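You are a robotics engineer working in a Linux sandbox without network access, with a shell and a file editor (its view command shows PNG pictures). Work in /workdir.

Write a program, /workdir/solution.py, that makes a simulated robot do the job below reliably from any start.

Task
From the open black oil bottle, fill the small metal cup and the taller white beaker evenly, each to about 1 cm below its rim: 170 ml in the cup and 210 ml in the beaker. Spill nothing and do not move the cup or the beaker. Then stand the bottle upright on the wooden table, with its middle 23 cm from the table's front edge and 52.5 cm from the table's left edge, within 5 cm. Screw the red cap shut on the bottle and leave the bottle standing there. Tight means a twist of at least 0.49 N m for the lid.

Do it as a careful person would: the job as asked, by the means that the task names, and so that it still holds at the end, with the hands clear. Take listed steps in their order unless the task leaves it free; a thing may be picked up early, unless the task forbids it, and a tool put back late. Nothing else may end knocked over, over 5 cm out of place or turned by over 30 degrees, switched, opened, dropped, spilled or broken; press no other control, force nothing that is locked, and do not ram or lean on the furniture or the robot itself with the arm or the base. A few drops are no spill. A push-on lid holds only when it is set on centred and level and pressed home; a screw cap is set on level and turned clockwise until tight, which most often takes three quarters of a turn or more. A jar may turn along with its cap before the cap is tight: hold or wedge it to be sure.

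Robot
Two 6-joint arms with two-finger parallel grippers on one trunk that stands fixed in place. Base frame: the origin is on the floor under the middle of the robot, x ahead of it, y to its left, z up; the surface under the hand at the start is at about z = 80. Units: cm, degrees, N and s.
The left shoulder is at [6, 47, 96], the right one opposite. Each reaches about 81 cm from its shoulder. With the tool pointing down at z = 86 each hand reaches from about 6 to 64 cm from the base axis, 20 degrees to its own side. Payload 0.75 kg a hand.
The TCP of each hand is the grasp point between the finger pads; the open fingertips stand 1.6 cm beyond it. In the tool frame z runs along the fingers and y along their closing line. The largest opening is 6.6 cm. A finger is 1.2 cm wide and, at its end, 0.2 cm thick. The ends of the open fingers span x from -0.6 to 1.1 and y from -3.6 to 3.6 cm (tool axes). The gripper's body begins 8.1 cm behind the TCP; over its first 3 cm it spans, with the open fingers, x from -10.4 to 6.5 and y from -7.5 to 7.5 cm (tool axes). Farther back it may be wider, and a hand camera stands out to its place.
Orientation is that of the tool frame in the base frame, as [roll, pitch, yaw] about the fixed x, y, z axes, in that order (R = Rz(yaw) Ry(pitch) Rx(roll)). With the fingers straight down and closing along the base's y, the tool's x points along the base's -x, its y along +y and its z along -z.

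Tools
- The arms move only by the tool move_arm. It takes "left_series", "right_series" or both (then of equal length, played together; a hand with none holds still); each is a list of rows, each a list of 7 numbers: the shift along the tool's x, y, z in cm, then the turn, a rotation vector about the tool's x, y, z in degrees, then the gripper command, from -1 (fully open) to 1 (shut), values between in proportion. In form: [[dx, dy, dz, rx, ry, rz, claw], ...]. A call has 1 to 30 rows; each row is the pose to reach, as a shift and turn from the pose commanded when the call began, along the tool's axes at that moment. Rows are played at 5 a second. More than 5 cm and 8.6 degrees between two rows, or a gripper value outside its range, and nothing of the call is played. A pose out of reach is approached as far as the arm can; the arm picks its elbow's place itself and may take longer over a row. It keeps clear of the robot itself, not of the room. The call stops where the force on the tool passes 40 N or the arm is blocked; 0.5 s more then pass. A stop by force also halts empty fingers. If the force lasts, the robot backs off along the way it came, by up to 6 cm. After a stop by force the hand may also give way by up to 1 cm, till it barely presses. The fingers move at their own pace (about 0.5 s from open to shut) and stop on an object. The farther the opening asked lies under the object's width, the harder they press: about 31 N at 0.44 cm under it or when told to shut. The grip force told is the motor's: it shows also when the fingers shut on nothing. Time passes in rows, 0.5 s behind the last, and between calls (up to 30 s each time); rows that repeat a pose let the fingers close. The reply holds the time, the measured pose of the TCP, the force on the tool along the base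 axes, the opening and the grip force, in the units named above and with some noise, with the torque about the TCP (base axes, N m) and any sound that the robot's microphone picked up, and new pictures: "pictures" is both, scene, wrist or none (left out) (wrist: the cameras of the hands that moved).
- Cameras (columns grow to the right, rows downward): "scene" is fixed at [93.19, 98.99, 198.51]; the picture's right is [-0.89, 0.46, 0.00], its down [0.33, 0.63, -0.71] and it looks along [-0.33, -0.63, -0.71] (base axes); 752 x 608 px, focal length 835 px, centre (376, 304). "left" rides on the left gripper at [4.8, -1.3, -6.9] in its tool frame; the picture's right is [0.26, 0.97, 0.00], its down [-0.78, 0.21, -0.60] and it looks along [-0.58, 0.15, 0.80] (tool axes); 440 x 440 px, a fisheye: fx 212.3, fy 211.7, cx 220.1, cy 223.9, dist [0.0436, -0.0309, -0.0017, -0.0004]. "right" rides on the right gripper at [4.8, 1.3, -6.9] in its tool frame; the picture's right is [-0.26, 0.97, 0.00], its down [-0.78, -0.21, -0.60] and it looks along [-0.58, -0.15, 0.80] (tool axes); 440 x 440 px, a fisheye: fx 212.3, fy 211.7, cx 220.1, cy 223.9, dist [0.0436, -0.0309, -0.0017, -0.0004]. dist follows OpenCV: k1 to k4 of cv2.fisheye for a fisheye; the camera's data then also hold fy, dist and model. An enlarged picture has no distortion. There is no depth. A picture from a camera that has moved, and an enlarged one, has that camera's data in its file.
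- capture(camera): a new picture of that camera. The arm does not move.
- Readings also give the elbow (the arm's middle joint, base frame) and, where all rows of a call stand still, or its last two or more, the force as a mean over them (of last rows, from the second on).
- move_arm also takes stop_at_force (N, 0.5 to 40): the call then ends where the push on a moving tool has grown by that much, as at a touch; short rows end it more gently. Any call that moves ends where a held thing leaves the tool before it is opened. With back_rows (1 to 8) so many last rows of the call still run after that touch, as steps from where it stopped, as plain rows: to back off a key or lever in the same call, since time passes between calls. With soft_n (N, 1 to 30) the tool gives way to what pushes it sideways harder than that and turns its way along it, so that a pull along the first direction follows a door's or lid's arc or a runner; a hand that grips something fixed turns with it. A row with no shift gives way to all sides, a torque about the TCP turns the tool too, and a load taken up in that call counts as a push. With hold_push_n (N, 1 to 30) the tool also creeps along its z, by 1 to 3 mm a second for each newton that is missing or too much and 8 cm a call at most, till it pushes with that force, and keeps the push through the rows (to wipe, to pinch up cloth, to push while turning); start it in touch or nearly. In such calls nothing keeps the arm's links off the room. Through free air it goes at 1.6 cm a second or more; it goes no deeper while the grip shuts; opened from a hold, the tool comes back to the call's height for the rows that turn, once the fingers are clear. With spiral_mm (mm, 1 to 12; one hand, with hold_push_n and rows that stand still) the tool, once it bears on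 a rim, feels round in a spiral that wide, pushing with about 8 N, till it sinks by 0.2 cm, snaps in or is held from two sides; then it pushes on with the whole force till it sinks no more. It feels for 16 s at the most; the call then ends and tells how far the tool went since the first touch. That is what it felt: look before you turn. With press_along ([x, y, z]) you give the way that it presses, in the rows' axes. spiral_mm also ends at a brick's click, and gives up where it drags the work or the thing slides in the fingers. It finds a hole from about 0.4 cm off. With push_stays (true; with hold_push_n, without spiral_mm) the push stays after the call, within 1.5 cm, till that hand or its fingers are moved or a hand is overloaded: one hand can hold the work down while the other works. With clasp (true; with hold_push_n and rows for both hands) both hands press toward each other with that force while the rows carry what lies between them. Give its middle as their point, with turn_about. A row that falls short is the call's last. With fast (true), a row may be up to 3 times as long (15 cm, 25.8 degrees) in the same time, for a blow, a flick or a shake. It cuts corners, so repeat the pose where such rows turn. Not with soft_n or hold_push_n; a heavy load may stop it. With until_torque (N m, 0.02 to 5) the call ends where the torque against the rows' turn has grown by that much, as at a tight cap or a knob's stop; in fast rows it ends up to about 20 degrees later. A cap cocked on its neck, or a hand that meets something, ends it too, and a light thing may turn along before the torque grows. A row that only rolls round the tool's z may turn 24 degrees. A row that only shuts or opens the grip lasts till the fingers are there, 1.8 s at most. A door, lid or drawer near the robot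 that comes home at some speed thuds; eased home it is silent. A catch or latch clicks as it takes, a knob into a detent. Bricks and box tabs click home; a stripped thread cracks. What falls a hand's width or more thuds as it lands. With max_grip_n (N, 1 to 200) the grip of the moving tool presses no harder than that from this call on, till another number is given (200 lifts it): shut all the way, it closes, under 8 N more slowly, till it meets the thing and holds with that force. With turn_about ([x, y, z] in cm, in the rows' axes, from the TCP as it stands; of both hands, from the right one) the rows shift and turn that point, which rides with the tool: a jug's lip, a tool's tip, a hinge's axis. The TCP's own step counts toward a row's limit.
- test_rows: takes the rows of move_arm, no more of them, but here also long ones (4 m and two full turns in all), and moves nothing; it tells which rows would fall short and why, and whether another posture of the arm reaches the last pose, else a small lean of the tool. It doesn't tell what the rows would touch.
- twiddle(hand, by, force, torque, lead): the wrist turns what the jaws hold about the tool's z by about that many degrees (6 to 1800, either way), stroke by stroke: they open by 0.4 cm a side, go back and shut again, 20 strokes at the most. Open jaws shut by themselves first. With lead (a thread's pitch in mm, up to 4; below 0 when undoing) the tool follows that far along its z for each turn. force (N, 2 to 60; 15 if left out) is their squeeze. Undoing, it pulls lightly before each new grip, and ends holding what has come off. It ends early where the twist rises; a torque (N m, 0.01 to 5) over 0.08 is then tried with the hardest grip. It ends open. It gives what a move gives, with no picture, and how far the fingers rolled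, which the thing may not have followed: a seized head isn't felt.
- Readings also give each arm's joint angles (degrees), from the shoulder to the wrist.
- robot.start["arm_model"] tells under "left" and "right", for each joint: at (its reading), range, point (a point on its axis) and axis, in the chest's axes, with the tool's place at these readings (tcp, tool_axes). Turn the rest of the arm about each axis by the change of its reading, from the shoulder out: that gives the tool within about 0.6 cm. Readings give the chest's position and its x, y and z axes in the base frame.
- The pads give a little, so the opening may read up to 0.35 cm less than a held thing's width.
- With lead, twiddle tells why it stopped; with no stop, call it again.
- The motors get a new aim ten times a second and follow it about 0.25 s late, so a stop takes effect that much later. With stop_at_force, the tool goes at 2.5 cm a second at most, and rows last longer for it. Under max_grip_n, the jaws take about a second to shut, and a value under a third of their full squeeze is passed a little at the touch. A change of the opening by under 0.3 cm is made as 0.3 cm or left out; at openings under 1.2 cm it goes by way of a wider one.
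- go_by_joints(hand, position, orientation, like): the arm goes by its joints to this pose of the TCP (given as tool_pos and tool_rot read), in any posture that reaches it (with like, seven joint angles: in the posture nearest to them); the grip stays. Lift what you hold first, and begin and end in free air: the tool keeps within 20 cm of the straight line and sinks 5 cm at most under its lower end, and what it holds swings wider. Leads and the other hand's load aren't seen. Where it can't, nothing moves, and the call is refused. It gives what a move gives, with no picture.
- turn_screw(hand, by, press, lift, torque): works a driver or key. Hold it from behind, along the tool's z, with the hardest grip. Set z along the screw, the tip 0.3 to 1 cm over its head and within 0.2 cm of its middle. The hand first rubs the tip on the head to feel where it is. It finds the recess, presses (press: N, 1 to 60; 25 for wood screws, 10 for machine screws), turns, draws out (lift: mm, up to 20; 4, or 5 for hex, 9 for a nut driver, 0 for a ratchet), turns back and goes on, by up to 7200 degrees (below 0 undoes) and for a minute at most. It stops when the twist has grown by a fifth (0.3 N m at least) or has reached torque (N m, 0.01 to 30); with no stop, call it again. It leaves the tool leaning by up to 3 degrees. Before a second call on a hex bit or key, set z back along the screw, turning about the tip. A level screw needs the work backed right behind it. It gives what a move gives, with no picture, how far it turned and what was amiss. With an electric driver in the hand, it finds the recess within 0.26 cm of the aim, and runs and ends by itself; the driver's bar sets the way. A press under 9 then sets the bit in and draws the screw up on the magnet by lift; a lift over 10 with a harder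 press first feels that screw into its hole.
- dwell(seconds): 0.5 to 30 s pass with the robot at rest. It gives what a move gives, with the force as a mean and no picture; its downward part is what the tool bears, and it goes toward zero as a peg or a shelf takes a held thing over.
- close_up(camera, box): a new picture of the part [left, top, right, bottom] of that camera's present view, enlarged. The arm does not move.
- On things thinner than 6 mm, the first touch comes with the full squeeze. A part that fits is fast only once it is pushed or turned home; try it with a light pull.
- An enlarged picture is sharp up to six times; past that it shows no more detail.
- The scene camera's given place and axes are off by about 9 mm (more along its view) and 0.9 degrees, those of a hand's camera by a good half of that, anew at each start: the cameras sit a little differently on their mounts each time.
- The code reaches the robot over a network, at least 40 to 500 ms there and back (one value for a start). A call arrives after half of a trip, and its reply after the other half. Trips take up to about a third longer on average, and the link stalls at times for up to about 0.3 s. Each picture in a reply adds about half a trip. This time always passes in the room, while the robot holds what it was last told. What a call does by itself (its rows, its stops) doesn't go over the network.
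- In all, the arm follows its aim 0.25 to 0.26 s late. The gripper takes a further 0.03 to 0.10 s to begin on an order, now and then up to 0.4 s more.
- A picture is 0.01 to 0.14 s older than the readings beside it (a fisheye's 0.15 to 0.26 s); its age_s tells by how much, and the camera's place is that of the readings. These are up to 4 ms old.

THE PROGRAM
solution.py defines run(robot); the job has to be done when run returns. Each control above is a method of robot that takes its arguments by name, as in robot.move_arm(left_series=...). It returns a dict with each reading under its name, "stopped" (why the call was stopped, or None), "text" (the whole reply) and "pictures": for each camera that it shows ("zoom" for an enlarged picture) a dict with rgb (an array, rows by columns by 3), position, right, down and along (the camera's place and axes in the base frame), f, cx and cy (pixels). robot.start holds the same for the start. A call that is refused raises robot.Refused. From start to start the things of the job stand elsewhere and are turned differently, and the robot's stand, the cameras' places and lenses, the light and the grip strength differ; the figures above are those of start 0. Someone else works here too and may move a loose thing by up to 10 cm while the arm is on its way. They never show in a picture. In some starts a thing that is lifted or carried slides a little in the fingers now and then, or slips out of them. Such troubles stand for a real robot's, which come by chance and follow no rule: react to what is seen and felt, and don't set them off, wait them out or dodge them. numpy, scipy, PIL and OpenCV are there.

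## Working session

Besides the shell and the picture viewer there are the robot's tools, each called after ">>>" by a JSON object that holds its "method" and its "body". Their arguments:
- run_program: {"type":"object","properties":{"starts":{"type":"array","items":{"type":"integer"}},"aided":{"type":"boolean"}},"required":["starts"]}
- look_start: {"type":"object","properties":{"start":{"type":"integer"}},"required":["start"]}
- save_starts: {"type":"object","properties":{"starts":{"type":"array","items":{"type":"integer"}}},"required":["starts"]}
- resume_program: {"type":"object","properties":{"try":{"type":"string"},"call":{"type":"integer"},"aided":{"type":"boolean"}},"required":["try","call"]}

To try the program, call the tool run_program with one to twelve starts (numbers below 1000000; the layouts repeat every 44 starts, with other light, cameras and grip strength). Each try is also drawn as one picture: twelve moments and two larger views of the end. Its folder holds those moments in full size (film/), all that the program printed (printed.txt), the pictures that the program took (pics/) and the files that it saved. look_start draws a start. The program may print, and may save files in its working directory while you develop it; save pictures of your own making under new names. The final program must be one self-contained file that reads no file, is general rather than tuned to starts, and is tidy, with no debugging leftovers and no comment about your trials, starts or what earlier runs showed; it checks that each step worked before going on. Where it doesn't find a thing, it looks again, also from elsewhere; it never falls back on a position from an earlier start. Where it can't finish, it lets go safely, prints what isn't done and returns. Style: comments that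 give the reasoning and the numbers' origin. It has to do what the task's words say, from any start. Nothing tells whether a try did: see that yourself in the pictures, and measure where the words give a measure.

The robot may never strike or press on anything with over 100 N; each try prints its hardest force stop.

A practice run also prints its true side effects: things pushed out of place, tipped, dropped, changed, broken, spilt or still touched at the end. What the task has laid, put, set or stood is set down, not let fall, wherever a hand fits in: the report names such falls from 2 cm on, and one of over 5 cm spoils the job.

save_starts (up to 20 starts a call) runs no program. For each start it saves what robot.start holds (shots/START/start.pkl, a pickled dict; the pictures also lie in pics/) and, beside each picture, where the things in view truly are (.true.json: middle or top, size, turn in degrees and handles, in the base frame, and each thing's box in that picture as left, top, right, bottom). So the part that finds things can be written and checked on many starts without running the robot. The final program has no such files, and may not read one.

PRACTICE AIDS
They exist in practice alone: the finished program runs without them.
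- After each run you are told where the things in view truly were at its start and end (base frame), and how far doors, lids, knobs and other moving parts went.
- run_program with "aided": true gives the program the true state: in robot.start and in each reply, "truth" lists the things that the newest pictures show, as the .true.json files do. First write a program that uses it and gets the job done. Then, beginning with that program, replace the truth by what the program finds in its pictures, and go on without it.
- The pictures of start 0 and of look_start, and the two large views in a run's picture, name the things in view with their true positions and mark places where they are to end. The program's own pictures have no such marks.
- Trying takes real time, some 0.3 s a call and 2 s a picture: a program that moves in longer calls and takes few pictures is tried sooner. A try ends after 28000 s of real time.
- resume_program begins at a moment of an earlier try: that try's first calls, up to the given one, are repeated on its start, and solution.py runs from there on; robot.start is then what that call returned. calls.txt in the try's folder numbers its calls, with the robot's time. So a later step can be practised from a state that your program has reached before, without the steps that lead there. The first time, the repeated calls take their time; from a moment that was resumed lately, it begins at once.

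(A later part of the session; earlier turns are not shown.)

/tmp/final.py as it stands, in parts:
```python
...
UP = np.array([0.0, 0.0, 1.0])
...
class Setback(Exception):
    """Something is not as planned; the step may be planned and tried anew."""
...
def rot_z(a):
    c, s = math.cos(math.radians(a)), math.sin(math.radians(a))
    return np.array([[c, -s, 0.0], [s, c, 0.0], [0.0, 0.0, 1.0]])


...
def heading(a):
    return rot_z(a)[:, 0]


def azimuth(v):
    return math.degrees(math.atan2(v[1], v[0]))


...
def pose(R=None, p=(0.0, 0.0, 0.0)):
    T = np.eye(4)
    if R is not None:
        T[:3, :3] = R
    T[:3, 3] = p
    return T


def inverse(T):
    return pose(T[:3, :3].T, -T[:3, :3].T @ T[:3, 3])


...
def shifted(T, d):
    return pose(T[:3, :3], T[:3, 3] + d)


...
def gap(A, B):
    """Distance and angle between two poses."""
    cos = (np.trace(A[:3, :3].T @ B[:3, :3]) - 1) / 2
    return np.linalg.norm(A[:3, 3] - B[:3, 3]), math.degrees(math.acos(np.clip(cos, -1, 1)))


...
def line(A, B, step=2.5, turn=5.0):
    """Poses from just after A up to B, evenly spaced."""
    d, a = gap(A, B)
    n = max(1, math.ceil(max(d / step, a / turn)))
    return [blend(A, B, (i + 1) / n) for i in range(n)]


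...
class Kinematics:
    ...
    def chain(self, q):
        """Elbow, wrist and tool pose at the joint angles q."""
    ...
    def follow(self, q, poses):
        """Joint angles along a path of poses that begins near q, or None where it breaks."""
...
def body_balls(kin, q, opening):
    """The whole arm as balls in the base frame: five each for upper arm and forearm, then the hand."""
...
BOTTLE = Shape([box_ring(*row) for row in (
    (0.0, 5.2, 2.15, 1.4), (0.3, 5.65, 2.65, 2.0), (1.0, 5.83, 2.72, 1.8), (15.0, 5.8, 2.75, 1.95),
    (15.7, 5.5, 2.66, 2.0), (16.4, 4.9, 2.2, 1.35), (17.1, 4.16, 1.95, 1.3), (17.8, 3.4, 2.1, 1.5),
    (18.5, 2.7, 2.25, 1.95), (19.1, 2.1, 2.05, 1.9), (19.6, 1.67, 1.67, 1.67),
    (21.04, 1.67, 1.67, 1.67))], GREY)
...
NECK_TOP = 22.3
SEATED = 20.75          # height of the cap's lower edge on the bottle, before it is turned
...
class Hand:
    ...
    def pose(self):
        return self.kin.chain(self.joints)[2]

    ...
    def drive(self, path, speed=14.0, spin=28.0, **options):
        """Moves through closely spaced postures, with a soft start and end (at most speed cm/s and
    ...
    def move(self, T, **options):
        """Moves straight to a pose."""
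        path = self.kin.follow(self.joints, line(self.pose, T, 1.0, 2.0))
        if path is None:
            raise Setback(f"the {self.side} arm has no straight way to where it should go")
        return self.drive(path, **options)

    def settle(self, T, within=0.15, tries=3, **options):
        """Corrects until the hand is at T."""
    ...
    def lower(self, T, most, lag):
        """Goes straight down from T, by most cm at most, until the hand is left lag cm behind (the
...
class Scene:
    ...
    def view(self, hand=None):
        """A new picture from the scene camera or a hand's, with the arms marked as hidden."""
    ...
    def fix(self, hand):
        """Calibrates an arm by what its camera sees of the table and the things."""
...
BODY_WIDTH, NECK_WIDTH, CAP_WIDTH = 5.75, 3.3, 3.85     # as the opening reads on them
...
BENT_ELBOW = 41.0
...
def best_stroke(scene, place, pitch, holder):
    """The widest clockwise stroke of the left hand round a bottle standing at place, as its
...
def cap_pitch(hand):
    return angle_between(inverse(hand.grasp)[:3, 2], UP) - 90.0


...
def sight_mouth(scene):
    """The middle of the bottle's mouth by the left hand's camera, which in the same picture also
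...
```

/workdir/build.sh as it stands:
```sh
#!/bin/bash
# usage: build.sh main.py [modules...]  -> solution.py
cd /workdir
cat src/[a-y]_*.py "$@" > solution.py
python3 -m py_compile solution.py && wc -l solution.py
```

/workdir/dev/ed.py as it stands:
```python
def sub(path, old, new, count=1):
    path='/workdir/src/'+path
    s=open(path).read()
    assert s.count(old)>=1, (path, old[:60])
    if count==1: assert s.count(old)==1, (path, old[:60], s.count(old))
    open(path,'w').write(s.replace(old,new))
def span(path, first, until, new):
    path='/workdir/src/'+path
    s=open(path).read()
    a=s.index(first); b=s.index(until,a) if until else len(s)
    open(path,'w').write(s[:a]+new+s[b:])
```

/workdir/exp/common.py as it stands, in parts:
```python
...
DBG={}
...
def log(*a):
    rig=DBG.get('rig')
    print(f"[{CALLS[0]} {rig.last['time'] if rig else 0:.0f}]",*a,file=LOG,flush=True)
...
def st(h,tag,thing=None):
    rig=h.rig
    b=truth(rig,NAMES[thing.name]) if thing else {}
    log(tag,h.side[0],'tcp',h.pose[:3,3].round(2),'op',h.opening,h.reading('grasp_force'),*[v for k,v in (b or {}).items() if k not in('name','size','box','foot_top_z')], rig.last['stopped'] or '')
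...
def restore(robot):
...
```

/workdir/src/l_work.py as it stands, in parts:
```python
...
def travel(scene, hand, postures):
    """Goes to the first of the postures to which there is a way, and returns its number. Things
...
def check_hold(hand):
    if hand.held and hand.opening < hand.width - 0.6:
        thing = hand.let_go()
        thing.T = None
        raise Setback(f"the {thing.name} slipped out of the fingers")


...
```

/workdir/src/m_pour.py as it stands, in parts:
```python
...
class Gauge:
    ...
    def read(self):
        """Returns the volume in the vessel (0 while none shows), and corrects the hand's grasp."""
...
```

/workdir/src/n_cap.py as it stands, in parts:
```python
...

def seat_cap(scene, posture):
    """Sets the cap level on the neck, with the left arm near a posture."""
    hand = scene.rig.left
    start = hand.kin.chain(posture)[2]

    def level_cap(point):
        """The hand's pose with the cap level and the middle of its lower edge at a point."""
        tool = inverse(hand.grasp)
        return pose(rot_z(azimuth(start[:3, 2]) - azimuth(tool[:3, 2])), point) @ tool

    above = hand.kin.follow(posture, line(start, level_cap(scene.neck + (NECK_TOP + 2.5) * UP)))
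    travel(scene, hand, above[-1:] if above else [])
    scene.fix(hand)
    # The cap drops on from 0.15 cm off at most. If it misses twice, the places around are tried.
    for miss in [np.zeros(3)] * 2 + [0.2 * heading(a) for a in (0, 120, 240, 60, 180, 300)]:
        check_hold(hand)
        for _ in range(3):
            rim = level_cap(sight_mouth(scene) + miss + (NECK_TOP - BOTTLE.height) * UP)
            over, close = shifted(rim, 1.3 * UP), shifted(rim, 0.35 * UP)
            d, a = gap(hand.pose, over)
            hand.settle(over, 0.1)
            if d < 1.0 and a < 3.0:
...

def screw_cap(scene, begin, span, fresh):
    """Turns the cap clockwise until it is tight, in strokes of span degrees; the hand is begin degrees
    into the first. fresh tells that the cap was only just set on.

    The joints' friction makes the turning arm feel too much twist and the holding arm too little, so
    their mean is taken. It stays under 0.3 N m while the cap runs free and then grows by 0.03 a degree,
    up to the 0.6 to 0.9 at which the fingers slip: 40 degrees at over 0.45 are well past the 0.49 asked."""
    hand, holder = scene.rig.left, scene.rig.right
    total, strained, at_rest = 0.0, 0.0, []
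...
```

```bash
cd /workdir && sed -n '/stroke/,$p' runs/037_start533/log.txt | cut -c1-200 | head -50; grep -h "down \|regrip" runs/037_start533/log.txt | tail -2
```

```text
[259 377] stroke 10 55.254831997577696
[259 377] travel left 0 20 [ 45.  13.  78.   7.  55. -12.]
[264 384] mouth 0.97 1.0 [0.14 0.39 0.23] cap 1.00 0.69 [ 0.1 -0.  -0.1 -1.7]
[268 389] mouth 1.0 0.79 [0.15 0.46 0.21] cap 1.00 0.69 [ 0.1 -0.  -0.1 -2. ]
[278 405] close [-0.1   0.   -0.05] l tcp [ 41.06   7.91 105.05] op 3.78 32.3 [42.8, 8.3, 103.9] 152.0 1 True 
[281 411] sunk 0.56 [ 0.06 -0.07] l tcp [ 41.22   7.84 104.54] op 3.78 32.5 [43.0, 8.2, 103.4] 152.0 1 True 
[284 413] mouth 1.0 0.69 [0.12 0.43 0.16] cap 1.00 0.71 [ 0.1 -0.  -0.1 -2.1]
[293 428] close [-0.    0.07  0.02] l tcp [ 41.22   7.92 105.06] op 3.78 31.8 [43.0, 8.3, 103.9] 152.0 1 True 
[296 433] sunk 0.46 [ 0.21 -0.18] l tcp [ 41.43   7.67 104.58] op 3.78 32.1 [43.2, 8.0, 103.4] 152.0 0 True 
[299 436] mouth 0.98 0.77 [0.18 0.42 0.19] cap 1.00 0.70 [ 0.1 -0.  -0.1 -2. ]
[309 452] close [0.21 0.03 0.34] l tcp [ 41.67   7.89 105.41] op 3.78 31.6 [43.4, 8.3, 104.2] 152.0 0 True 
[312 458] sunk 0.49 [ 0.09 -0.09] l tcp [ 41.55   7.77 104.57] op 3.78 31.9 [43.3, 8.1, 103.4] 152.0 0 True 
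[315 460] mouth 0.97 0.75 [0.11 0.46 0.18] cap 1.00 0.69 [ 0.1 -0.  -0.1 -2. ]
[322 472] close [ 0.   -0.01 -0.01] l tcp [ 41.1    8.05 105.04] op 3.78 31.9 [42.8, 8.4, 103.9] 152.0 1 True 
[325 477] sunk 0.50 [ 0.04 -0.15] l tcp [ 41.14   7.9  104.56] op 3.77 31.7 [42.9, 8.3, 103.4] 152.0 0 True 
[328 480] mouth 0.99 0.69 [0.11 0.43 0.18] cap 1.00 0.70 [ 0.1 -0.  -0.1 -2.1]
[338 496] close [ 0.11 -0.05  0.23] l tcp [ 41.23   7.61 105.29] op 3.77 32.5 [43.0, 8.0, 104.1] 152.0 0 True 
[341 502] sunk 0.47 [ 0.27 -0.19] l tcp [ 41.4    7.47 104.58] op 3.77 32.1 [43.1, 7.8, 103.4] 152.0 1 True 
[344 504] mouth 0.95 0.79 [0.18 0.4  0.17] cap 1.00 0.70 [ 0.1  0.  -0.1 -2. ]
[352 517] close [-0.07 -0.05  0.2 ] l tcp [ 41.29   7.92 105.26] op 3.77 32.2 [43.0, 8.3, 104.1] 152.0 0 True 
[355 523] sunk 0.53 [ 0.02 -0.15] l tcp [ 41.38   7.82 104.53] op 3.78 31.9 [43.1, 8.2, 103.4] 152.0 0 True 
[358 525] mouth 1.0 0.67 [0.15 0.43 0.18] cap 1.00 0.70 [ 0.1  0.  -0.1 -2.1]
[368 541] close [-0.12  0.1   0.03] l tcp [ 40.97   7.89 105.09] op 3.78 31.5 [42.7, 8.3, 103.9] 152.0 1 True 
[371 547] sunk 0.51 [ 0.14 -0.13] l tcp [ 41.23   7.66 104.55] op 3.78 32.1 [43.0, 8.0, 103.4] 152.0 1 True 
[374 549] mouth 0.97 0.76 [0.13 0.44 0.15] cap 1.00 0.69 [ 0.1 -0.  -0.1 -2.1]
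[383 564] close [ 0.02  0.02 -0.02] l tcp [ 41.38   7.65 105.01] op 3.77 31.6 [43.1, 8.0, 103.8] 152.0 1 True 
[390 576] sunk 2.02 [0.07 0.03] l tcp [ 41.43   7.66 103.01] op 3.78 31.9 [43.2, 8.0, 101.9] 152.0 0 True 
[395 589] 14:0.03(-0.06/0.14/3.77) 27:0.09(-0.1/0.18/3.78) 40:0.11(-0.1/0.22/3.78) 54:0.06(-0.02/0.2/3.78) 68:-0.17(0.06/-0.17/3.78) l tcp [ 41.65   7.73 102.99] op 3.78 32.2 [43.1, 8.0, 101.8] 86.0 0
[404 611] 81:0.00(0.05/0.11/3.84) 94:-0.04(-0.01/-0.04/3.84) 108:-0.00(0.04/0.05/3.84) 122:-0.01(0.05/0.05/3.84) 135:0.14(-0.05/0.23/3.84) l tcp [ 41.65   7.71 102.71] op 3.84 33.0 [43.1, 8.0, 101.7] 
[412 631] 148:0.00(0.01/0.03/3.8) 162:0.08(-0.04/0.13/3.8) 176:0.14(-0.13/0.17/3.8) 189:0.13(-0.1/0.19/3.8) 202:0.02(-0.07/0.01/3.8) l tcp [ 41.59   7.66 102.47] op 3.8 32.9 [43.1, 8.1, 101.6] -47.0 0
[420 652] 216:-0.11(0.07/-0.09/3.82) 230:0.04(0.01/0.14/3.82) 243:0.07(-0.03/0.16/3.82) 256:0.40(-0.26/0.57/3.82) 270:0.48(-0.41/0.59/3.83) l tcp [ 41.63   7.61 102.54] op 3.83 32.5 [43.2, 8.1, 101.6]
[425 664] 284:0.76(-0.59/0.98/3.77) 297:0.95(-0.84/1.09/3.81) l tcp [ 41.58   7.59 102.4 ] op 3.81 33.3 [43.1, 8.4, 101.6] -120.0 1 True 
[428 670] travel left 0 17 [ -5. -14.  86.   0.  88.   0.]
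[433 683] travel right 0 19 [ -5. -14.  86.   0.  88.   0.]
[441 692] MEASURE cup depth 0.92 V 168 (match 0.87 seen 1.00) beaker depth 1.16 V 213 (match 0.99 seen 1.00)
[441 692] END []
[255 372] down 1.64 r tcp [40.9   7.04 93.05] op 5.7 32.0 [42.9, 8.2, 91.2] -99.0 0 True 
[258 376] regrip r tcp [40.92  7.07 93.19] op 5.7 32.3 [43.0, 8.2, 91.2] -99.0 0 False 
```

```bash
cd /workdir && for s in 533 534 536 538 539 542 543 545 546 547; do echo == $s $(grep -h "regrip" runs/037_start$s/log.txt | cut -c1-150); grep -h "close \|sunk" runs/037_start$s/log.txt | cut -c1-150 | head -6; done
```

```text
== 533 [258 376] regrip r tcp [40.92 7.07 93.19] op 5.7 32.3 [43.0, 8.2, 91.2] -99.0 0 False
[278 405] close [-0.1   0.   -0.05] l tcp [ 41.06   7.91 105.05] op 3.78 32.3 [42.8, 8.3, 103.9] 152.0 1 True 
[281 411] sunk 0.56 [ 0.06 -0.07] l tcp [ 41.22   7.84 104.54] op 3.78 32.5 [43.0, 8.2, 103.4] 152.0 1 True 
[293 428] close [-0.    0.07  0.02] l tcp [ 41.22   7.92 105.06] op 3.78 31.8 [43.0, 8.3, 103.9] 152.0 1 True 
[296 433] sunk 0.46 [ 0.21 -0.18] l tcp [ 41.43   7.67 104.58] op 3.78 32.1 [43.2, 8.0, 103.4] 152.0 0 True 
[309 452] close [0.21 0.03 0.34] l tcp [ 41.67   7.89 105.41] op 3.78 31.6 [43.4, 8.3, 104.2] 152.0 0 True 
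[312 458] sunk 0.49 [ 0.09 -0.09] l tcp [ 41.55   7.77 104.57] op 3.78 31.9 [43.3, 8.1, 103.4] 152.0 0 True 
== 534 [233 391] regrip r tcp [43.61 8.04 94.77] op 5.72 29.4 [42.9, 8.5, 91.2] -90.0 1 False
[251 421] close [-0.01 -0.06  0.1 ] l tcp [ 42.99   9.48 105.46] op 3.82 28.9 [42.6, 8.6, 104.1] 168.0 0 True 
[258 435] sunk 2.07 [ 0.08 -0.09] l tcp [ 43.09   9.44 103.29] op 3.82 29.2 [42.7, 8.6, 101.9] 167.0 1 True 
== 536 [265 353] regrip r tcp [44.25 8.02 93.12] op 5.71 31.3 [43.2, 7.8, 91.2] -97.0 0 False
[280 374] close [-0.01 -0.02  0.01] l tcp [ 44.01   9.01 104.96] op 3.83 31.0 [42.9, 7.9, 103.9] -136.0 0 True 
[283 379] sunk 0.56 [ 0.09 -0.28] l tcp [ 44.11   8.75 104.39] op 3.83 31.2 [43.0, 7.6, 103.4] -137.0 1 True 
[294 394] close [0.01 0.04 0.04] l tcp [ 44.2    8.97 104.98] op 3.83 31.0 [43.1, 7.8, 104.0] -136.0 0 True 
[301 407] sunk 2.09 [ 0.17 -0.15] l tcp [ 44.37   8.79 102.85] op 3.83 31.0 [43.3, 7.7, 101.9] -137.0 1 True 
== 538 [277 346] regrip r tcp [43.86 12.44 93.41] op 5.72 28.2 [42.9, 13.0, 91.2] -107.0 0 False
[293 366] close [-0.01 -0.04  0.04] l tcp [ 43.9   14.1  105.09] op 3.81 27.4 [42.7, 13.1, 104.0] -177.0 0 True 
[300 377] sunk 2.11 [ 0.14 -0.11] l tcp [ 44.04  14.02 102.94] op 3.81 28.0 [42.9, 13.0, 101.9] -177.0 0 True 
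== 539 [249 296] regrip r tcp [42.62 1.18 92.72] op 5.62 33.1 [43.1, 1.3, 91.2] 67.0 0 False
[271 328] close [-0.02  0.09 -0.03] l tcp [ 42.45   0.81 105.73] op 3.81 32.8 [43.0, 1.5, 104.1] 164.0 1 True 
[275 336] sunk 0.73 [ 0.31 -0.05] l tcp [ 42.78   0.66 105.03] op 3.81 32.8 [43.3, 1.3, 103.4] 164.0 1 True 
[288 354] close [ 0.07  0.05 -0.15] l tcp [ 42.55   0.7  105.47] op 3.81 33.2 [43.0, 1.4, 103.8] 164.0 1 True 
[295 365] sunk 2.07 [ 0.2  -0.08] l tcp [ 42.69   0.56 103.54] op 3.81 33.1 [43.1, 1.2, 101.9] 164.0 0 True 
== 542 [289 379] regrip r tcp [40.71 6.5 92.47] op 5.71 32.9 [42.5, 7.9, 91.2] -105.0 0 False
[310 407] close [0.02 0.02 0.15] l tcp [ 40.52   7.43 105.21] op 3.78 31.1 [42.3, 7.9, 104.1] -81.0 0 True 
[317 419] sunk 2.06 [ 0.22 -0.07] l tcp [ 40.72   7.34 103.  ] op 3.78 30.6 [42.5, 7.8, 101.9] -82.0 0 True 
== 543 [221 369] regrip r tcp [44.1 12.61 93.13] op 5.7 31.7 [43.0, 12.7, 91.2] -82.0 0 False
[235 394] close [-0.01 -0.02 -0.09] l tcp [ 43.72  13.61 104.83] op 3.8 31.8 [42.9, 12.8, 103.8] 175.0 1 True 
[242 408] sunk 2.04 [ 0.22 -0.18] l tcp [ 43.94  13.44 102.88] op 3.8 32.0 [43.1, 12.5, 101.8] 175.0 0 True 
== 545 [233 291] regrip r tcp [42.69 5.24 93.53] op 5.71 33.4 [43.0, 7.3, 91.2] -99.0 1 False
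[250 314] close [ 0.01 -0.08  0.11] l tcp [ 42.01   6.97 105.26] op 3.83 32.6 [42.7, 7.2, 104.1] -163.0 1 True 
[257 327] sunk 2.07 [ 0.16 -0.06] l tcp [ 42.16   6.99 103.08] op 3.83 32.6 [42.8, 7.2, 101.9] -163.0 1 True 
== 546 [228 294] regrip r tcp [49.43 -1.36 95.32] op 5.67 33.4 [47.9, 0.8, 91.2] 75.0 0 False
[249 324] close [-0.01 -0.02  0.11] l tcp [ 48.56  -0.5  105.02] op 3.78 31.8 [47.8, 0.9, 104.0] 174.0 0 True 
[252 329] sunk 0.49 [-0.03 -0.04] l tcp [ 48.54  -0.51 104.42] op 3.78 31.9 [47.7, 0.9, 103.4] 174.0 1 True 
[264 345] close [-0.02 -0.02 -0.1 ] l tcp [ 48.67  -0.61 104.82] op 3.78 31.7 [47.9, 0.8, 103.8] 174.0 1 True 
[271 357] sunk 2.05 [ 0.19 -0.08] l tcp [ 48.88  -0.68 102.87] op 3.78 32.2 [48.0, 0.7, 101.9] 174.0 0 True 
== 547 [224 288] regrip r tcp [42.25 12.53 93.61] op 5.71 33.1 [43.1, 12.9, 91.2] -98.0 0 False
[245 317] close [ 0.18 -0.03  0.09] l tcp [ 42.47  13.84 105.32] op 3.84 32.9 [43.1, 12.9, 104.0] -163.0 0 True 
[252 330] sunk 2.12 [ 0.15 -0.15] l tcp [ 42.44  13.73 103.11] op 3.84 32.8 [43.1, 12.8, 101.9] -164.0 0 True 
```

```bash
cd /workdir && ls runs/037_start533/ck_* && cat > exp/e60.py <<'EOF'
def spiral(hand, T, r0, r1, speed):
    t = np.linspace(0, 1, 17)[1:]
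    poses = [shifted(T, (r0 + (r1 - r0) * s) * heading(360 * s)) for s in t]
    return hand.drive(hand.kin.follow(hand.joints, poses), speed=speed)

def run(robot):
    scene = restore(robot)
    hand, right = scene.rig.left, scene.rig.right
    holder = body_balls(right.kin, right.joints, BODY_WIDTH)
    stroke = best_stroke(scene, scene.neck, cap_pitch(hand), holder)
    first = int(np.argmax([min(q[2], BENT_ELBOW + 20.0) for q in stroke[:-3]]))
    start = hand.kin.chain(stroke[first])[2]
    def level_cap(point):
        tool = inverse(hand.grasp)
        return pose(rot_z(azimuth(start[:3, 2]) - azimuth(tool[:3, 2])), point) @ tool
    above = hand.kin.follow(stroke[first], line(start, level_cap(scene.neck + (NECK_TOP + 2.5) * UP)))
    travel(scene, hand, above[-1:])
    scene.fix(hand)
    for miss in [np.zeros(3)] + [0.3 * heading(a) for a in (0, 90, 180, 270)] + [0.45 * heading(a) for a in (45, 135, 225)]:
        for _ in range(3):
            rim = level_cap(sight_mouth(scene) + miss + (NECK_TOP - BOTTLE.height) * UP)
            over, close = shifted(rim, 1.3 * UP), shifted(rim, 0.35 * UP)
            d, a = gap(hand.pose, over)
            hand.settle(over, 0.1)
            if d < 1.0 and a < 3.0:
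                break
        for height in (0.95, 0.65):
            hand.move(shifted(rim, height * UP), speed=2.0)
        hand.settle(close, 0.06, 3)
        sunk = hand.lower(close, 2.4, 0.5)
        st(hand, f'MISS {miss.round(2)} sunk {sunk:.2f} {(hand.pose - close)[:2, 3].round(2)}', scene.cap)
        if sunk < 1.2:
            press = shifted(close, -(sunk + 0.5) * UP)
            for r in np.arange(0.0, 0.8, 0.13):
                spiral(hand, press, r, r + 0.13, 1.5)
                now = close[2, 3] - hand.pose[2, 3]
                scene.view(hand)
                st(hand, f'   r {r+0.13:.2f} sunk {now:.2f} {(hand.pose - close)[:2, 3].round(2)}', scene.cap)
                if now > sunk + 0.3:
                    break
            here = hand.pose
            sunk = close[2, 3] - here[2, 3] + hand.lower(here, 2.0, 0.6)
            scene.view(hand)
            st(hand, f'   finally sunk {sunk:.2f}', scene.cap); st(right, '   ', scene.bottle)
        hand.move(shifted(hand.pose, (over[2, 3] - hand.pose[2, 3]) * UP), speed=3.0)
        hand.touching = False
EOF
./build.sh exp/common.py runs/037_start533/ck_stood*.txt exp/e60.py
```

```text
runs/037_start533/ck_first_147.txt
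runs/037_start533/ck_second_219.txt
runs/037_start533/ck_stood_259.txt
2567 solution.py
```

>>> {"method": "resume_program", "body": {"try": "runs/037_start533", "call": 259, "aided": true}}

```text
start 533: the program ran to its end; ended at 757 s after 220 calls; force stops 0; side effects: oil bottle is still touched; oil bottle/cap is still touched; picture: runs/038_start533/film.png
truly, at the start (base frame, cm): motor oil bottle middle [36.0, -12.7, 91.1], turned -79.0 degrees; oil cup middle [48.5, -6.8, 83.8], turned -46.0 degrees; coolant beaker middle [39.5, -28.5, 84.5], turned 127.0 degrees; long wooden table top [50.0, 7.5, 80.0], turned 90.0 degrees; lid middle [29.0, 2.9, 81.1], turned 90.0 degrees
truly, at the end (base frame, cm): motor oil bottle middle [43.1, 8.1, 91.3], turned -99.0 degrees; oil cup middle [48.5, -6.8, 83.8], turned -46.0 degrees; coolant beaker middle [39.5, -28.5, 84.5], turned 127.0 degrees; long wooden table top [50.0, 7.5, 80.0], turned 90.0 degrees; lid middle [43.6, 7.5, 104.9], turned 151.0 degrees
```

```bash
cd /workdir && grep -v "mouth" runs/038_start533/log.txt | cut -c1-170
```

```text
[259 377] travel left 0 20 [ 45.  13.  78.   7.  55. -12.]
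[277 405] MISS [0. 0. 0.] sunk 0.56 [ 0.14 -0.08] l tcp [ 41.39   7.77 104.58] op 3.78 32.0 [43.1, 8.1, 103.4] 152.0 1 True 
[279 407]    r 0.13 sunk 0.58 [ 0.01 -0.01] l tcp [ 41.27   7.83 104.57] op 3.78 31.8 [43.0, 8.2, 103.4] 152.0 0 True 
[281 411]    r 0.26 sunk 1.20 [0.04 0.07] l tcp [ 41.29   7.91 103.94] op 3.78 32.4 [43.0, 8.3, 102.8] 152.0 1 True 
[286 418]    finally sunk 2.13 l tcp [ 41.37   7.76 103.01] op 3.78 32.5 [43.1, 8.1, 101.8] 152.0 0 True 
[286 418]     r tcp [41.09  7.   93.16] op 5.7 32.6 [43.1, 8.1, 91.1] -99.0 0 True 
[300 441] MISS [0.3 0.  0. ] sunk 0.53 [ 0.11 -0.07] l tcp [ 41.5    7.84 104.58] op 3.78 32.6 [43.2, 8.2, 103.4] 152.0 1 True 
[302 443]    r 0.13 sunk 0.52 [-0.    0.03] l tcp [ 41.39   7.94 104.59] op 3.78 32.0 [43.1, 8.3, 103.4] 152.0 0 True 
[304 446]    r 0.26 sunk 0.53 [0.   0.01] l tcp [ 41.39   7.93 104.58] op 3.78 32.0 [43.1, 8.3, 103.4] 152.0 0 True 
[306 451]    r 0.39 sunk 0.53 [ 0.1  -0.07] l tcp [ 41.49   7.85 104.58] op 3.78 32.1 [43.2, 8.2, 103.4] 152.0 0 True 
[308 456]    r 0.52 sunk 1.15 [ 0.15 -0.15] l tcp [ 41.54   7.76 103.95] op 3.78 32.2 [43.3, 8.1, 102.8] 152.0 1 True 
[313 464]    finally sunk 2.07 l tcp [ 41.58   7.62 103.04] op 3.78 31.9 [43.3, 8.0, 101.9] 152.0 0 True 
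[313 464]     r tcp [41.22  6.89 93.17] op 5.7 33.2 [43.2, 8.0, 91.2] -99.0 0 True 
[327 486] MISS [0.  0.3 0. ] sunk 0.59 [ 0.09 -0.25] l tcp [ 41.33   7.87 104.54] op 3.78 31.9 [43.1, 8.2, 103.4] 152.0 0 True 
[329 488]    r 0.13 sunk 0.58 [ 0.01 -0.15] l tcp [ 41.24   7.96 104.56] op 3.78 32.1 [43.0, 8.3, 103.4] 152.0 0 True 
[331 492]    r 0.26 sunk 0.54 [ 0.26 -0.02] l tcp [ 41.49   8.1  104.6 ] op 3.78 32.1 [43.3, 8.5, 103.4] 152.0 0 True 
[333 497]    r 0.39 sunk 0.94 [ 0.16 -0.3 ] l tcp [ 41.39   7.81 104.2 ] op 3.78 32.2 [43.1, 8.2, 103.0] 152.0 1 True 
[339 506]    finally sunk 2.12 l tcp [ 41.55   7.59 103.02] op 3.78 32.5 [43.3, 7.9, 101.9] 152.0 0 True 
[339 506]     r tcp [41.24  6.85 93.15] op 5.7 33.0 [43.3, 8.0, 91.2] -99.0 0 True 
[351 526] MISS [-0.3  0.   0. ] sunk 0.54 [ 0.15 -0.22] l tcp [ 41.06   7.58 104.55] op 3.78 32.2 [42.8, 8.0, 103.4] 152.0 1 True 
[353 529]    r 0.13 sunk 0.52 [ 0.04 -0.1 ] l tcp [ 40.95   7.7  104.57] op 3.78 32.1 [42.7, 8.1, 103.4] 152.0 0 True 
[355 532]    r 0.26 sunk 0.47 [0.11 0.1 ] l tcp [ 41.03   7.9  104.61] op 3.78 32.5 [42.8, 8.2, 103.5] 152.0 0 True 
[357 537]    r 0.39 sunk 0.68 [0.28 0.03] l tcp [ 41.19   7.83 104.41] op 3.78 31.6 [42.9, 8.2, 103.2] 152.0 0 True 
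[359 542]    r 0.52 sunk 0.91 [0.46 0.01] l tcp [ 41.37   7.8  104.17] op 3.78 32.2 [43.1, 8.2, 103.0] 152.0 1 True 
[365 552]    finally sunk 2.08 l tcp [ 41.52   7.64 103.01] op 3.78 32.3 [43.2, 8.0, 101.8] 152.0 0 True 
[365 552]     r tcp [41.23  6.86 93.17] op 5.7 32.8 [43.2, 8.0, 91.1] -99.0 0 True 
[377 571] MISS [-0.  -0.3  0. ] sunk 0.45 [ 0.11 -0.05] l tcp [ 41.37   7.41 104.59] op 3.78 32.2 [43.1, 7.7, 103.4] 152.0 0 True 
[379 573]    r 0.13 sunk 0.49 [-0.01  0.04] l tcp [ 41.24   7.51 104.55] op 3.78 32.4 [43.0, 7.8, 103.4] 151.0 0 True 
[381 576]    r 0.26 sunk 0.47 [0.02 0.12] l tcp [ 41.27   7.59 104.57] op 3.77 31.8 [43.0, 8.0, 103.4] 152.0 1 True 
[383 581]    r 0.39 sunk 0.78 [0.17 0.14] l tcp [ 41.43   7.6  104.26] op 3.77 31.7 [43.2, 8.0, 103.1] 152.0 1 True 
[389 590]    finally sunk 2.04 l tcp [ 41.43   7.69 102.99] op 3.77 32.5 [43.2, 8.0, 101.9] 152.0 0 True 
[389 590]     r tcp [41.13  6.93 93.16] op 5.7 33.0 [43.1, 8.0, 91.2] -99.0 0 True 
[403 612] MISS [0.32 0.32 0.  ] sunk 0.56 [ 0.16 -0.19] l tcp [ 41.69   7.94 104.57] op 3.77 32.3 [43.4, 8.3, 103.4] 152.0 0 True 
[405 615]    r 0.13 sunk 0.56 [ 0.01 -0.12] l tcp [ 41.54   8.01 104.58] op 3.77 31.9 [43.3, 8.4, 103.4] 152.0 0 True 
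[407 618]    r 0.26 sunk 0.52 [ 0.16 -0.08] l tcp [ 41.69   8.05 104.62] op 3.77 32.7 [43.4, 8.4, 103.4] 151.0 0 True 
[409 623]    r 0.39 sunk 0.57 [ 0.33 -0.1 ] l tcp [ 41.87   8.03 104.56] op 3.77 32.6 [43.6, 8.4, 103.4] 152.0 0 True 
[411 628]    r 0.52 sunk 0.51 [0.39 0.09] l tcp [ 41.93   8.22 104.62] op 3.77 31.9 [43.7, 8.6, 103.4] 151.0 0 True 
[413 634]    r 0.65 sunk 1.07 [ 0.15 -0.45] l tcp [ 41.69   7.68 104.07] op 3.77 32.1 [43.4, 8.0, 102.9] 151.0 1 True 
[419 644]    finally sunk 2.12 l tcp [ 41.82   7.49 103.01] op 3.77 31.9 [43.5, 7.8, 101.9] 151.0 0 True 
[419 644]     r tcp [41.44  6.73 93.16] op 5.7 32.7 [43.5, 7.8, 91.2] -99.0 0 True 
[432 665] MISS [-0.32  0.32  0.  ] sunk 0.54 [ 0.05 -0.12] l tcp [ 41.09   7.91 104.53] op 3.77 32.2 [42.9, 8.2, 103.4] 151.0 1 True 
[434 668]    r 0.13 sunk 0.51 [-0.08 -0.01] l tcp [ 40.95   8.02 104.55] op 3.77 32.2 [42.7, 8.4, 103.4] 151.0 0 True 
[436 671]    r 0.26 sunk 0.49 [0.1  0.02] l tcp [ 41.13   8.06 104.57] op 3.77 32.3 [42.9, 8.4, 103.4] 151.0 0 True 
[438 676]    r 0.39 sunk 0.51 [ 0.11 -0.12] l tcp [ 41.15   7.91 104.56] op 3.77 32.1 [42.9, 8.2, 103.4] 151.0 0 True 
[440 681]    r 0.52 sunk 0.49 [ 0.25 -0.17] l tcp [ 41.29   7.86 104.58] op 3.77 31.9 [43.0, 8.2, 103.4] 151.0 0 True 
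[442 687]    r 0.65 sunk 0.53 [ 0.38 -0.2 ] l tcp [ 41.41   7.83 104.54] op 3.77 32.4 [43.2, 8.2, 103.4] 151.0 0 True 
[444 694]    r 0.78 sunk 0.94 [ 0.49 -0.28] l tcp [ 41.52   7.75 104.13] op 3.77 31.6 [43.3, 8.1, 103.0] 151.0 0 True 
[450 704]    finally sunk 2.07 l tcp [ 41.54   7.62 103.  ] op 3.77 31.7 [43.3, 7.9, 101.8] 151.0 0 True 
[450 704]     r tcp [41.27  6.85 93.15] op 5.7 32.8 [43.3, 7.9, 91.1] -99.0 0 True 
[463 724] MISS [-0.32 -0.32  0.  ] sunk 0.49 [ 0.19 -0.16] l tcp [ 41.2    7.3  104.55] op 3.77 32.1 [43.0, 7.6, 103.4] 151.0 1 True 
[465 727]    r 0.13 sunk 0.50 [ 0.08 -0.08] l tcp [ 41.09   7.37 104.54] op 3.77 31.9 [42.8, 7.7, 103.4] 151.0 0 True 
[467 730]    r 0.26 sunk 0.49 [0.13 0.05] l tcp [ 41.15   7.5  104.55] op 3.77 31.8 [42.9, 7.8, 103.4] 151.0 0 True 
[469 735]    r 0.39 sunk 0.50 [ 0.19 -0.1 ] l tcp [ 41.2    7.35 104.55] op 3.77 32.1 [42.9, 7.7, 103.4] 151.0 0 True 
[471 740]    r 0.52 sunk 0.45 [ 0.43 -0.17] l tcp [ 41.44   7.29 104.6 ] op 3.77 31.9 [43.2, 7.6, 103.4] 151.0 0 True 
[473 746]    r 0.65 sunk 1.03 [ 0.6 -0.1] l tcp [ 41.61   7.36 104.01] op 3.77 32.2 [43.4, 7.7, 102.9] 151.0 0 True 
[478 754]    finally sunk 2.00 l tcp [ 41.75   7.33 103.05] op 3.77 32.6 [43.5, 7.6, 101.9] 151.0 1 True 
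[478 754]     r tcp [41.46  6.74 93.22] op 5.7 33.0 [43.5, 7.8, 91.2] -99.0 1 True 
```

```bash
cd /workdir && cat > /tmp/e6.py <<'EOF'
exec(open('/workdir/dev/ed.py').read())
span('n_cap.py','''    # The cap drops on from 0.15 cm off at most.''','''def screw_cap(''','''    for _ in range(3):
        check_hold(hand)
        for _ in range(3):
            rim = level_cap(sight_mouth(scene) + (NECK_TOP - BOTTLE.height) * UP)
            over, close = shifted(rim, 1.3 * UP), shifted(rim, 0.35 * UP)
            d, a = gap(hand.pose, over)
            hand.settle(over, 0.1)
            if d < 1.0 and a < 3.0:
                break
        for height in (0.95, 0.65):     # short steps in free air teach the joints' friction on the way down
            hand.move(shifted(rim, height * UP), speed=2.0)
        hand.settle(close, 0.08)
        st(hand, f'close {(hand.pose - close)[:3, 3].round(2)}', scene.cap)  #DBG
        on_neck = 0.35 + 0.65 * (NECK_TOP - SEATED)
        sunk = hand.lower(close, 2.4, 0.5)
        st(hand, f'sunk {sunk:.2f} {(hand.pose - close)[:2, 3].round(2)}', scene.cap)  #DBG
        if sunk < on_neck and feel_round(hand, shifted(close, -(sunk + 0.5) * UP)):
            hand.lower(hand.pose, 2.0, 0.6)
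        st(hand, f'sunk at last {close[2, 3] - hand.pose[2, 3]:.2f}', scene.cap)  #DBG
        if close[2, 3] - hand.pose[2, 3] > on_neck:
            return
        hand.move(over, speed=3.0)
        hand.touching = False
    raise Setback("the cap doesn't go onto the neck")


''')
sub('n_cap.py','''def seat_cap(scene, posture):''','''def feel_round(hand, middle):
    """Slides the cap on the neck's rim in a widening spiral about a pose that presses lightly. Returns
    whether it dropped in, which it does within 0.1 cm of the axis; the turns lie about that far apart."""
    height = hand.pose[2, 3]
    for turns in np.arange(1.0, 8.0, 1 / 16).reshape(-1, 16):
        path = hand.kin.follow(hand.joints, [shifted(middle, 0.12 * t * heading(360.0 * t)) for t in turns])
        if path:
            hand.drive(path, speed=1.5)
        if hand.pose[2, 3] < height - 0.3:
            log('spiral', turns[0])  #DBG
            return True
    return False


def seat_cap(scene, posture):''')
EOF
python3 /tmp/e6.py; ./build.sh exp/common.py src/z_run.py
```

```text
2594 solution.py
```

>>> {"method": "run_program", "body": {"starts": [537,544,549,550,551,552,554,557,559,561,562,563], "aided": true}}

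```text
start 537: the program ran to its end; ended at 467 s after 337 calls; force stops 0; side effects: none; picture: runs/039_start537/film.png
truly, at the start (base frame, cm): motor oil bottle middle [26.6, 0.9, 91.1], turned 134.0 degrees; oil cup middle [54.9, -1.2, 83.8], turned -71.0 degrees; coolant beaker middle [36.1, -18.9, 84.5], turned 131.0 degrees; lid middle [23.8, 13.0, 81.1], turned 90.0 degrees
truly, at the end (base frame, cm): motor oil bottle middle [43.0, 2.1, 91.1], turned 90.0 degrees; oil cup middle [54.9, -1.2, 83.8], turned -71.0 degrees; coolant beaker middle [36.1, -18.9, 84.5], turned 131.0 degrees; long wooden table top [50.0, 2.5, 80.0], turned 90.0 degrees
cup depth 0.98 V 166 (match 0.97 seen 1.00) beaker depth 1.10 V 215 (match 0.98 seen 0.99)
Cup and beaker are filled, and the bottle stands at its place with the cap tight.

start 544: the program ran to its end; ended at 557 s after 306 calls; force stops 0; side effects: none; picture: runs/039_start544/film.png
truly, at the start (base frame, cm): motor oil bottle middle [35.8, 11.3, 91.1], turned -45.0 degrees; oil cup middle [53.7, -11.5, 83.8], turned -151.0 degrees; coolant beaker middle [29.4, -2.8, 84.5], turned -56.0 degrees; long wooden table top [50.0, 12.5, 80.0], turned 90.0 degrees; lid middle [23.7, 23.0, 81.1], turned 90.0 degrees
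truly, at the end (base frame, cm): motor oil bottle middle [43.1, 12.6, 91.1], turned -97.0 degrees; oil cup middle [53.7, -11.5, 83.8], turned -151.0 degrees; coolant beaker middle [29.4, -2.8, 84.5], turned -56.0 degrees; long wooden table top [50.0, 12.5, 80.0], turned 90.0 degrees; lid middle [43.1, 12.6, 101.6], turned -36.0 degrees
cup depth 1.01 V 165 (match 0.96 seen 1.00) beaker depth 1.10 V 215 (match 1.00 seen 1.00)
Cup and beaker are filled, and the bottle stands at its place with the cap tight.

start 549: the program ran to its end; ended at 537 s after 319 calls; force stops 4, the hardest at 40 N; side effects: none; picture: runs/039_start549/film.png
truly, at the start (base frame, cm): motor oil bottle middle [51.0, 5.4, 91.1], turned -38.0 degrees; oil cup middle [58.1, -16.9, 83.8], turned 44.0 degrees; coolant beaker middle [38.0, -3.2, 84.5], turned -40.0 degrees; long wooden table top [50.0, 12.5, 80.0], turned 90.0 degrees; lid middle [29.0, 15.5, 81.1], turned 90.0 degrees
truly, at the end (base frame, cm): motor oil bottle middle [42.8, 12.4, 91.1], turned -84.0 degrees; oil cup middle [58.1, -16.9, 83.8], turned 44.0 degrees; coolant beaker middle [38.0, -3.2, 84.5], turned -40.0 degrees; long wooden table top [50.0, 12.5, 80.0], turned 90.0 degrees; lid middle [42.8, 12.4, 101.5], turned -93.0 degrees
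cup depth 0.92 V 168 (match 0.94 seen 0.97) beaker depth 1.16 V 213 (match 0.98 seen 0.64)
Cup and beaker are filled, and the bottle stands at its place with the cap tight.

start 550: the program ran to its end; ended at 496 s after 343 calls; force stops 0; side effects: none; picture: runs/039_start550/film.png
truly, at the start (base frame, cm): motor oil bottle middle [35.4, 24.9, 91.1], turned -127.0 degrees; oil cup middle [52.9, 0.4, 83.8], turned 42.0 degrees; coolant beaker middle [32.8, -5.7, 84.5], turned 68.0 degrees; long wooden table top [50.0, 12.5, 80.0], turned 90.0 degrees; lid middle [25.0, 23.0, 81.1], turned 90.0 degrees
truly, at the end (base frame, cm): motor oil bottle middle [43.3, 13.1, 91.1], turned -91.0 degrees; oil cup middle [52.9, 0.4, 83.8], turned 42.0 degrees; coolant beaker middle [32.8, -5.7, 84.5], turned 68.0 degrees; long wooden table top [50.0, 12.5, 80.0], turned 90.0 degrees; lid middle [43.3, 13.1, 101.5], turned -96.0 degrees
cup depth 0.86 V 170 (match 0.99 seen 1.00) beaker depth 1.07 V 216 (match 0.99 seen 0.99)
Cup and beaker are filled, and the bottle stands at its place with the cap tight.

start 551: the program ran to its end; ended at 497 s after 356 calls; force stops 0; side effects: none; picture: runs/039_start551/film.png
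truly, at the start (base frame, cm): motor oil bottle middle [33.0, -5.4, 91.1], turned -175.0 degrees; oil cup middle [48.1, -3.3, 83.8], turned 98.0 degrees; coolant beaker middle [53.8, -18.7, 84.5], turned -96.0 degrees; long wooden table top [50.0, 7.5, 80.0], turned 90.0 degrees; lid middle [29.0, 8.7, 81.1], turned 90.0 degrees
truly, at the end (base frame, cm): motor oil bottle middle [43.1, 7.9, 91.1], turned -99.0 degrees; oil cup middle [48.1, -3.3, 83.8], turned 98.0 degrees; coolant beaker middle [53.8, -18.7, 84.5], turned -96.0 degrees; long wooden table top [50.0, 7.5, 80.0], turned 90.0 degrees
cup depth 0.92 V 168 (match 0.99 seen 1.00) beaker depth 1.16 V 213 (match 0.98 seen 0.98)
Cup and beaker are filled, and the bottle stands at its place with the cap tight.

start 552: the program ran to its end; ended at 484 s after 288 calls; force stops 0; side effects: none; picture: runs/039_start552/film.png
truly, at the start (base frame, cm): motor oil bottle middle [45.9, -6.7, 91.1], turned -15.0 degrees; oil cup middle [62.8, -20.5, 83.8], turned 162.0 degrees; coolant beaker middle [33.6, -19.2, 84.5], turned -104.0 degrees; long wooden table top [55.0, 12.5, 80.0], turned 90.0 degrees; lid middle [34.0, 7.1, 81.1], turned 90.0 degrees
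truly, at the end (base frame, cm): motor oil bottle middle [48.3, 11.7, 91.1], turned 75.0 degrees; oil cup middle [62.8, -20.5, 83.8], turned 162.0 degrees; coolant beaker middle [33.6, -19.2, 84.5], turned -104.0 degrees; long wooden table top [55.0, 12.5, 80.0], turned 90.0 degrees
cup depth 0.86 V 170 (match 0.97 seen 0.97) beaker depth 0.98 V 219 (match 0.90 seen 0.97)
Cup and beaker are filled, and the bottle stands at its place with the cap tight.

start 554: the program ran to its end; ended at 486 s after 334 calls; force stops 0; side effects: none; picture: runs/039_start554/film.png
truly, at the start (base frame, cm): motor oil bottle middle [49.4, 10.4, 91.1], turned -100.0 degrees; oil cup middle [61.9, -15.0, 83.8], turned -20.0 degrees; coolant beaker middle [29.6, -13.2, 84.5], turned 39.0 degrees; lid middle [29.0, 13.4, 81.1], turned 90.0 degrees
truly, at the end (base frame, cm): motor oil bottle middle [43.4, 7.1, 91.1], turned -98.0 degrees; oil cup middle [61.9, -15.0, 83.8], turned -20.0 degrees; coolant beaker middle [29.6, -13.2, 84.5], turned 39.0 degrees; long wooden table top [50.0, 7.5, 80.0], turned 90.0 degrees
cup depth 0.98 V 166 (match 0.95 seen 0.97) beaker depth 1.19 V 212 (match 1.00 seen 0.97)
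Cup and beaker are filled, and the bottle stands at its place with the cap tight.

start 557: the program ran to its end; ended at 542 s after 310 calls; force stops 0; side effects: none; picture: runs/039_start557/film.png
truly, at the start (base frame, cm): motor oil bottle middle [37.3, -1.2, 91.1], turned 61.0 degrees; oil cup middle [55.5, -16.2, 83.8], turned -101.0 degrees; coolant beaker middle [27.5, -16.2, 84.5], turned 147.0 degrees; long wooden table top [50.0, -2.5, 80.0], turned 90.0 degrees; lid middle [23.2, 8.0, 81.1], turned 90.0 degrees
truly, at the end (base frame, cm): motor oil bottle middle [43.3, -2.4, 91.1], turned 89.0 degrees; oil cup middle [55.5, -16.2, 83.8], turned -101.0 degrees; coolant beaker middle [27.5, -16.2, 84.5], turned 147.0 degrees; long wooden table top [50.0, -2.5, 80.0], turned 90.0 degrees
cup depth 1.04 V 164 (match 0.99 seen 1.00) beaker depth 1.31 V 208 (match 1.00 seen 1.00)
Cup and beaker are filled, and the bottle stands at its place with the cap tight.

start 559: the program ran to its end; ended at 502 s after 274 calls; force stops 0; side effects: none; picture: runs/039_start559/film.png
truly, at the start (base frame, cm): motor oil bottle middle [36.9, -13.3, 91.1], turned -12.0 degrees; oil cup middle [66.5, -16.0, 83.8], turned -30.0 degrees; coolant beaker middle [39.1, -23.7, 84.5], turned -139.0 degrees; long wooden table top [55.0, 7.5, 80.0], turned 90.0 degrees; lid middle [34.0, 10.0, 81.1], turned 90.0 degrees
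truly, at the end (base frame, cm): motor oil bottle middle [48.4, 7.0, 91.1], turned 89.0 degrees; oil cup middle [66.5, -16.0, 83.8], turned -30.0 degrees; coolant beaker middle [39.1, -23.7, 84.5], turned -139.0 degrees; long wooden table top [55.0, 7.5, 80.0], turned 90.0 degrees
cup depth 0.89 V 169 (match 0.90 seen 0.99) beaker depth 1.10 V 215 (match 0.97 seen 0.99)
Cup and beaker are filled, and the bottle stands at its place with the cap tight.

start 561: the program ran to its end; ended at 435 s after 293 calls; force stops 0; side effects: none; picture: runs/039_start561/film.png
truly, at the start (base frame, cm): motor oil bottle middle [28.1, -5.6, 91.1], turned 18.0 degrees; oil cup middle [56.5, -18.0, 83.8], turned -179.0 degrees; coolant beaker middle [41.3, -18.3, 84.5], turned 84.0 degrees; long wooden table top [50.0, 7.5, 80.0], turned 90.0 degrees; lid middle [29.0, 12.5, 81.1], turned 90.0 degrees
truly, at the end (base frame, cm): motor oil bottle middle [43.0, 8.0, 91.1], turned 101.0 degrees; oil cup middle [56.5, -18.0, 83.8], turned -179.0 degrees; coolant beaker middle [41.3, -18.3, 84.5], turned 84.0 degrees; long wooden table top [50.0, 7.5, 80.0], turned 90.0 degrees; lid middle [43.0, 8.0, 101.5], turned -94.0 degrees
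cup depth 0.98 V 166 (match 0.92 seen 0.97) beaker depth 1.22 V 211 (match 0.98 seen 0.96)
Cup and beaker are filled, and the bottle stands at its place with the cap tight.

start 562: the program ran to its end; ended at 444 s after 335 calls; force stops 0; side effects: none; picture: runs/039_start562/film.png
truly, at the start (base frame, cm): motor oil bottle middle [50.4, -5.4, 91.1], turned 99.0 degrees; oil cup middle [46.6, -22.6, 83.8], turned -175.0 degrees; coolant beaker middle [31.2, -28.6, 84.5], turned 43.0 degrees; long wooden table top [50.0, 2.5, 80.0], turned 90.0 degrees; lid middle [29.0, 7.4, 81.1], turned 90.0 degrees
truly, at the end (base frame, cm): motor oil bottle middle [43.1, 2.8, 91.1], turned 73.0 degrees; oil cup middle [46.6, -22.6, 83.8], turned -175.0 degrees; coolant beaker middle [31.2, -28.6, 84.5], turned 43.0 degrees; long wooden table top [50.0, 2.5, 80.0], turned 90.0 degrees
cup depth 1.04 V 164 (match 0.96 seen 1.00) beaker depth 1.13 V 214 (match 1.00 seen 0.99)
Cup and beaker are filled, and the bottle stands at its place with the cap tight.

start 563: the program ran to its end; ended at 572 s after 313 calls; force stops 1, the hardest at 40 N; side effects: none; picture: runs/039_start563/film.png
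truly, at the start (base frame, cm): motor oil bottle middle [38.6, 13.4, 91.1], turned -71.0 degrees; oil cup middle [44.8, -10.7, 83.8], turned -110.0 degrees; coolant beaker middle [35.8, -22.4, 84.5], turned 137.0 degrees; long wooden table top [50.0, 7.5, 80.0], turned 90.0 degrees; lid middle [22.8, 18.0, 81.1], turned 90.0 degrees
truly, at the end (base frame, cm): motor oil bottle middle [43.3, 7.8, 91.1], turned -104.0 degrees; oil cup middle [44.8, -10.7, 83.8], turned -110.0 degrees; coolant beaker middle [35.8, -22.4, 84.5], turned 137.0 degrees; long wooden table top [50.0, 7.5, 80.0], turned 90.0 degrees; lid middle [43.3, 7.8, 101.6], turned -48.0 degrees
cup depth 0.98 V 166 (match 0.95 seen 1.00) beaker depth 1.22 V 211 (match 1.00 seen 0.99)
Cup and beaker are filled, and the bottle stands at its place with the cap tight.
```

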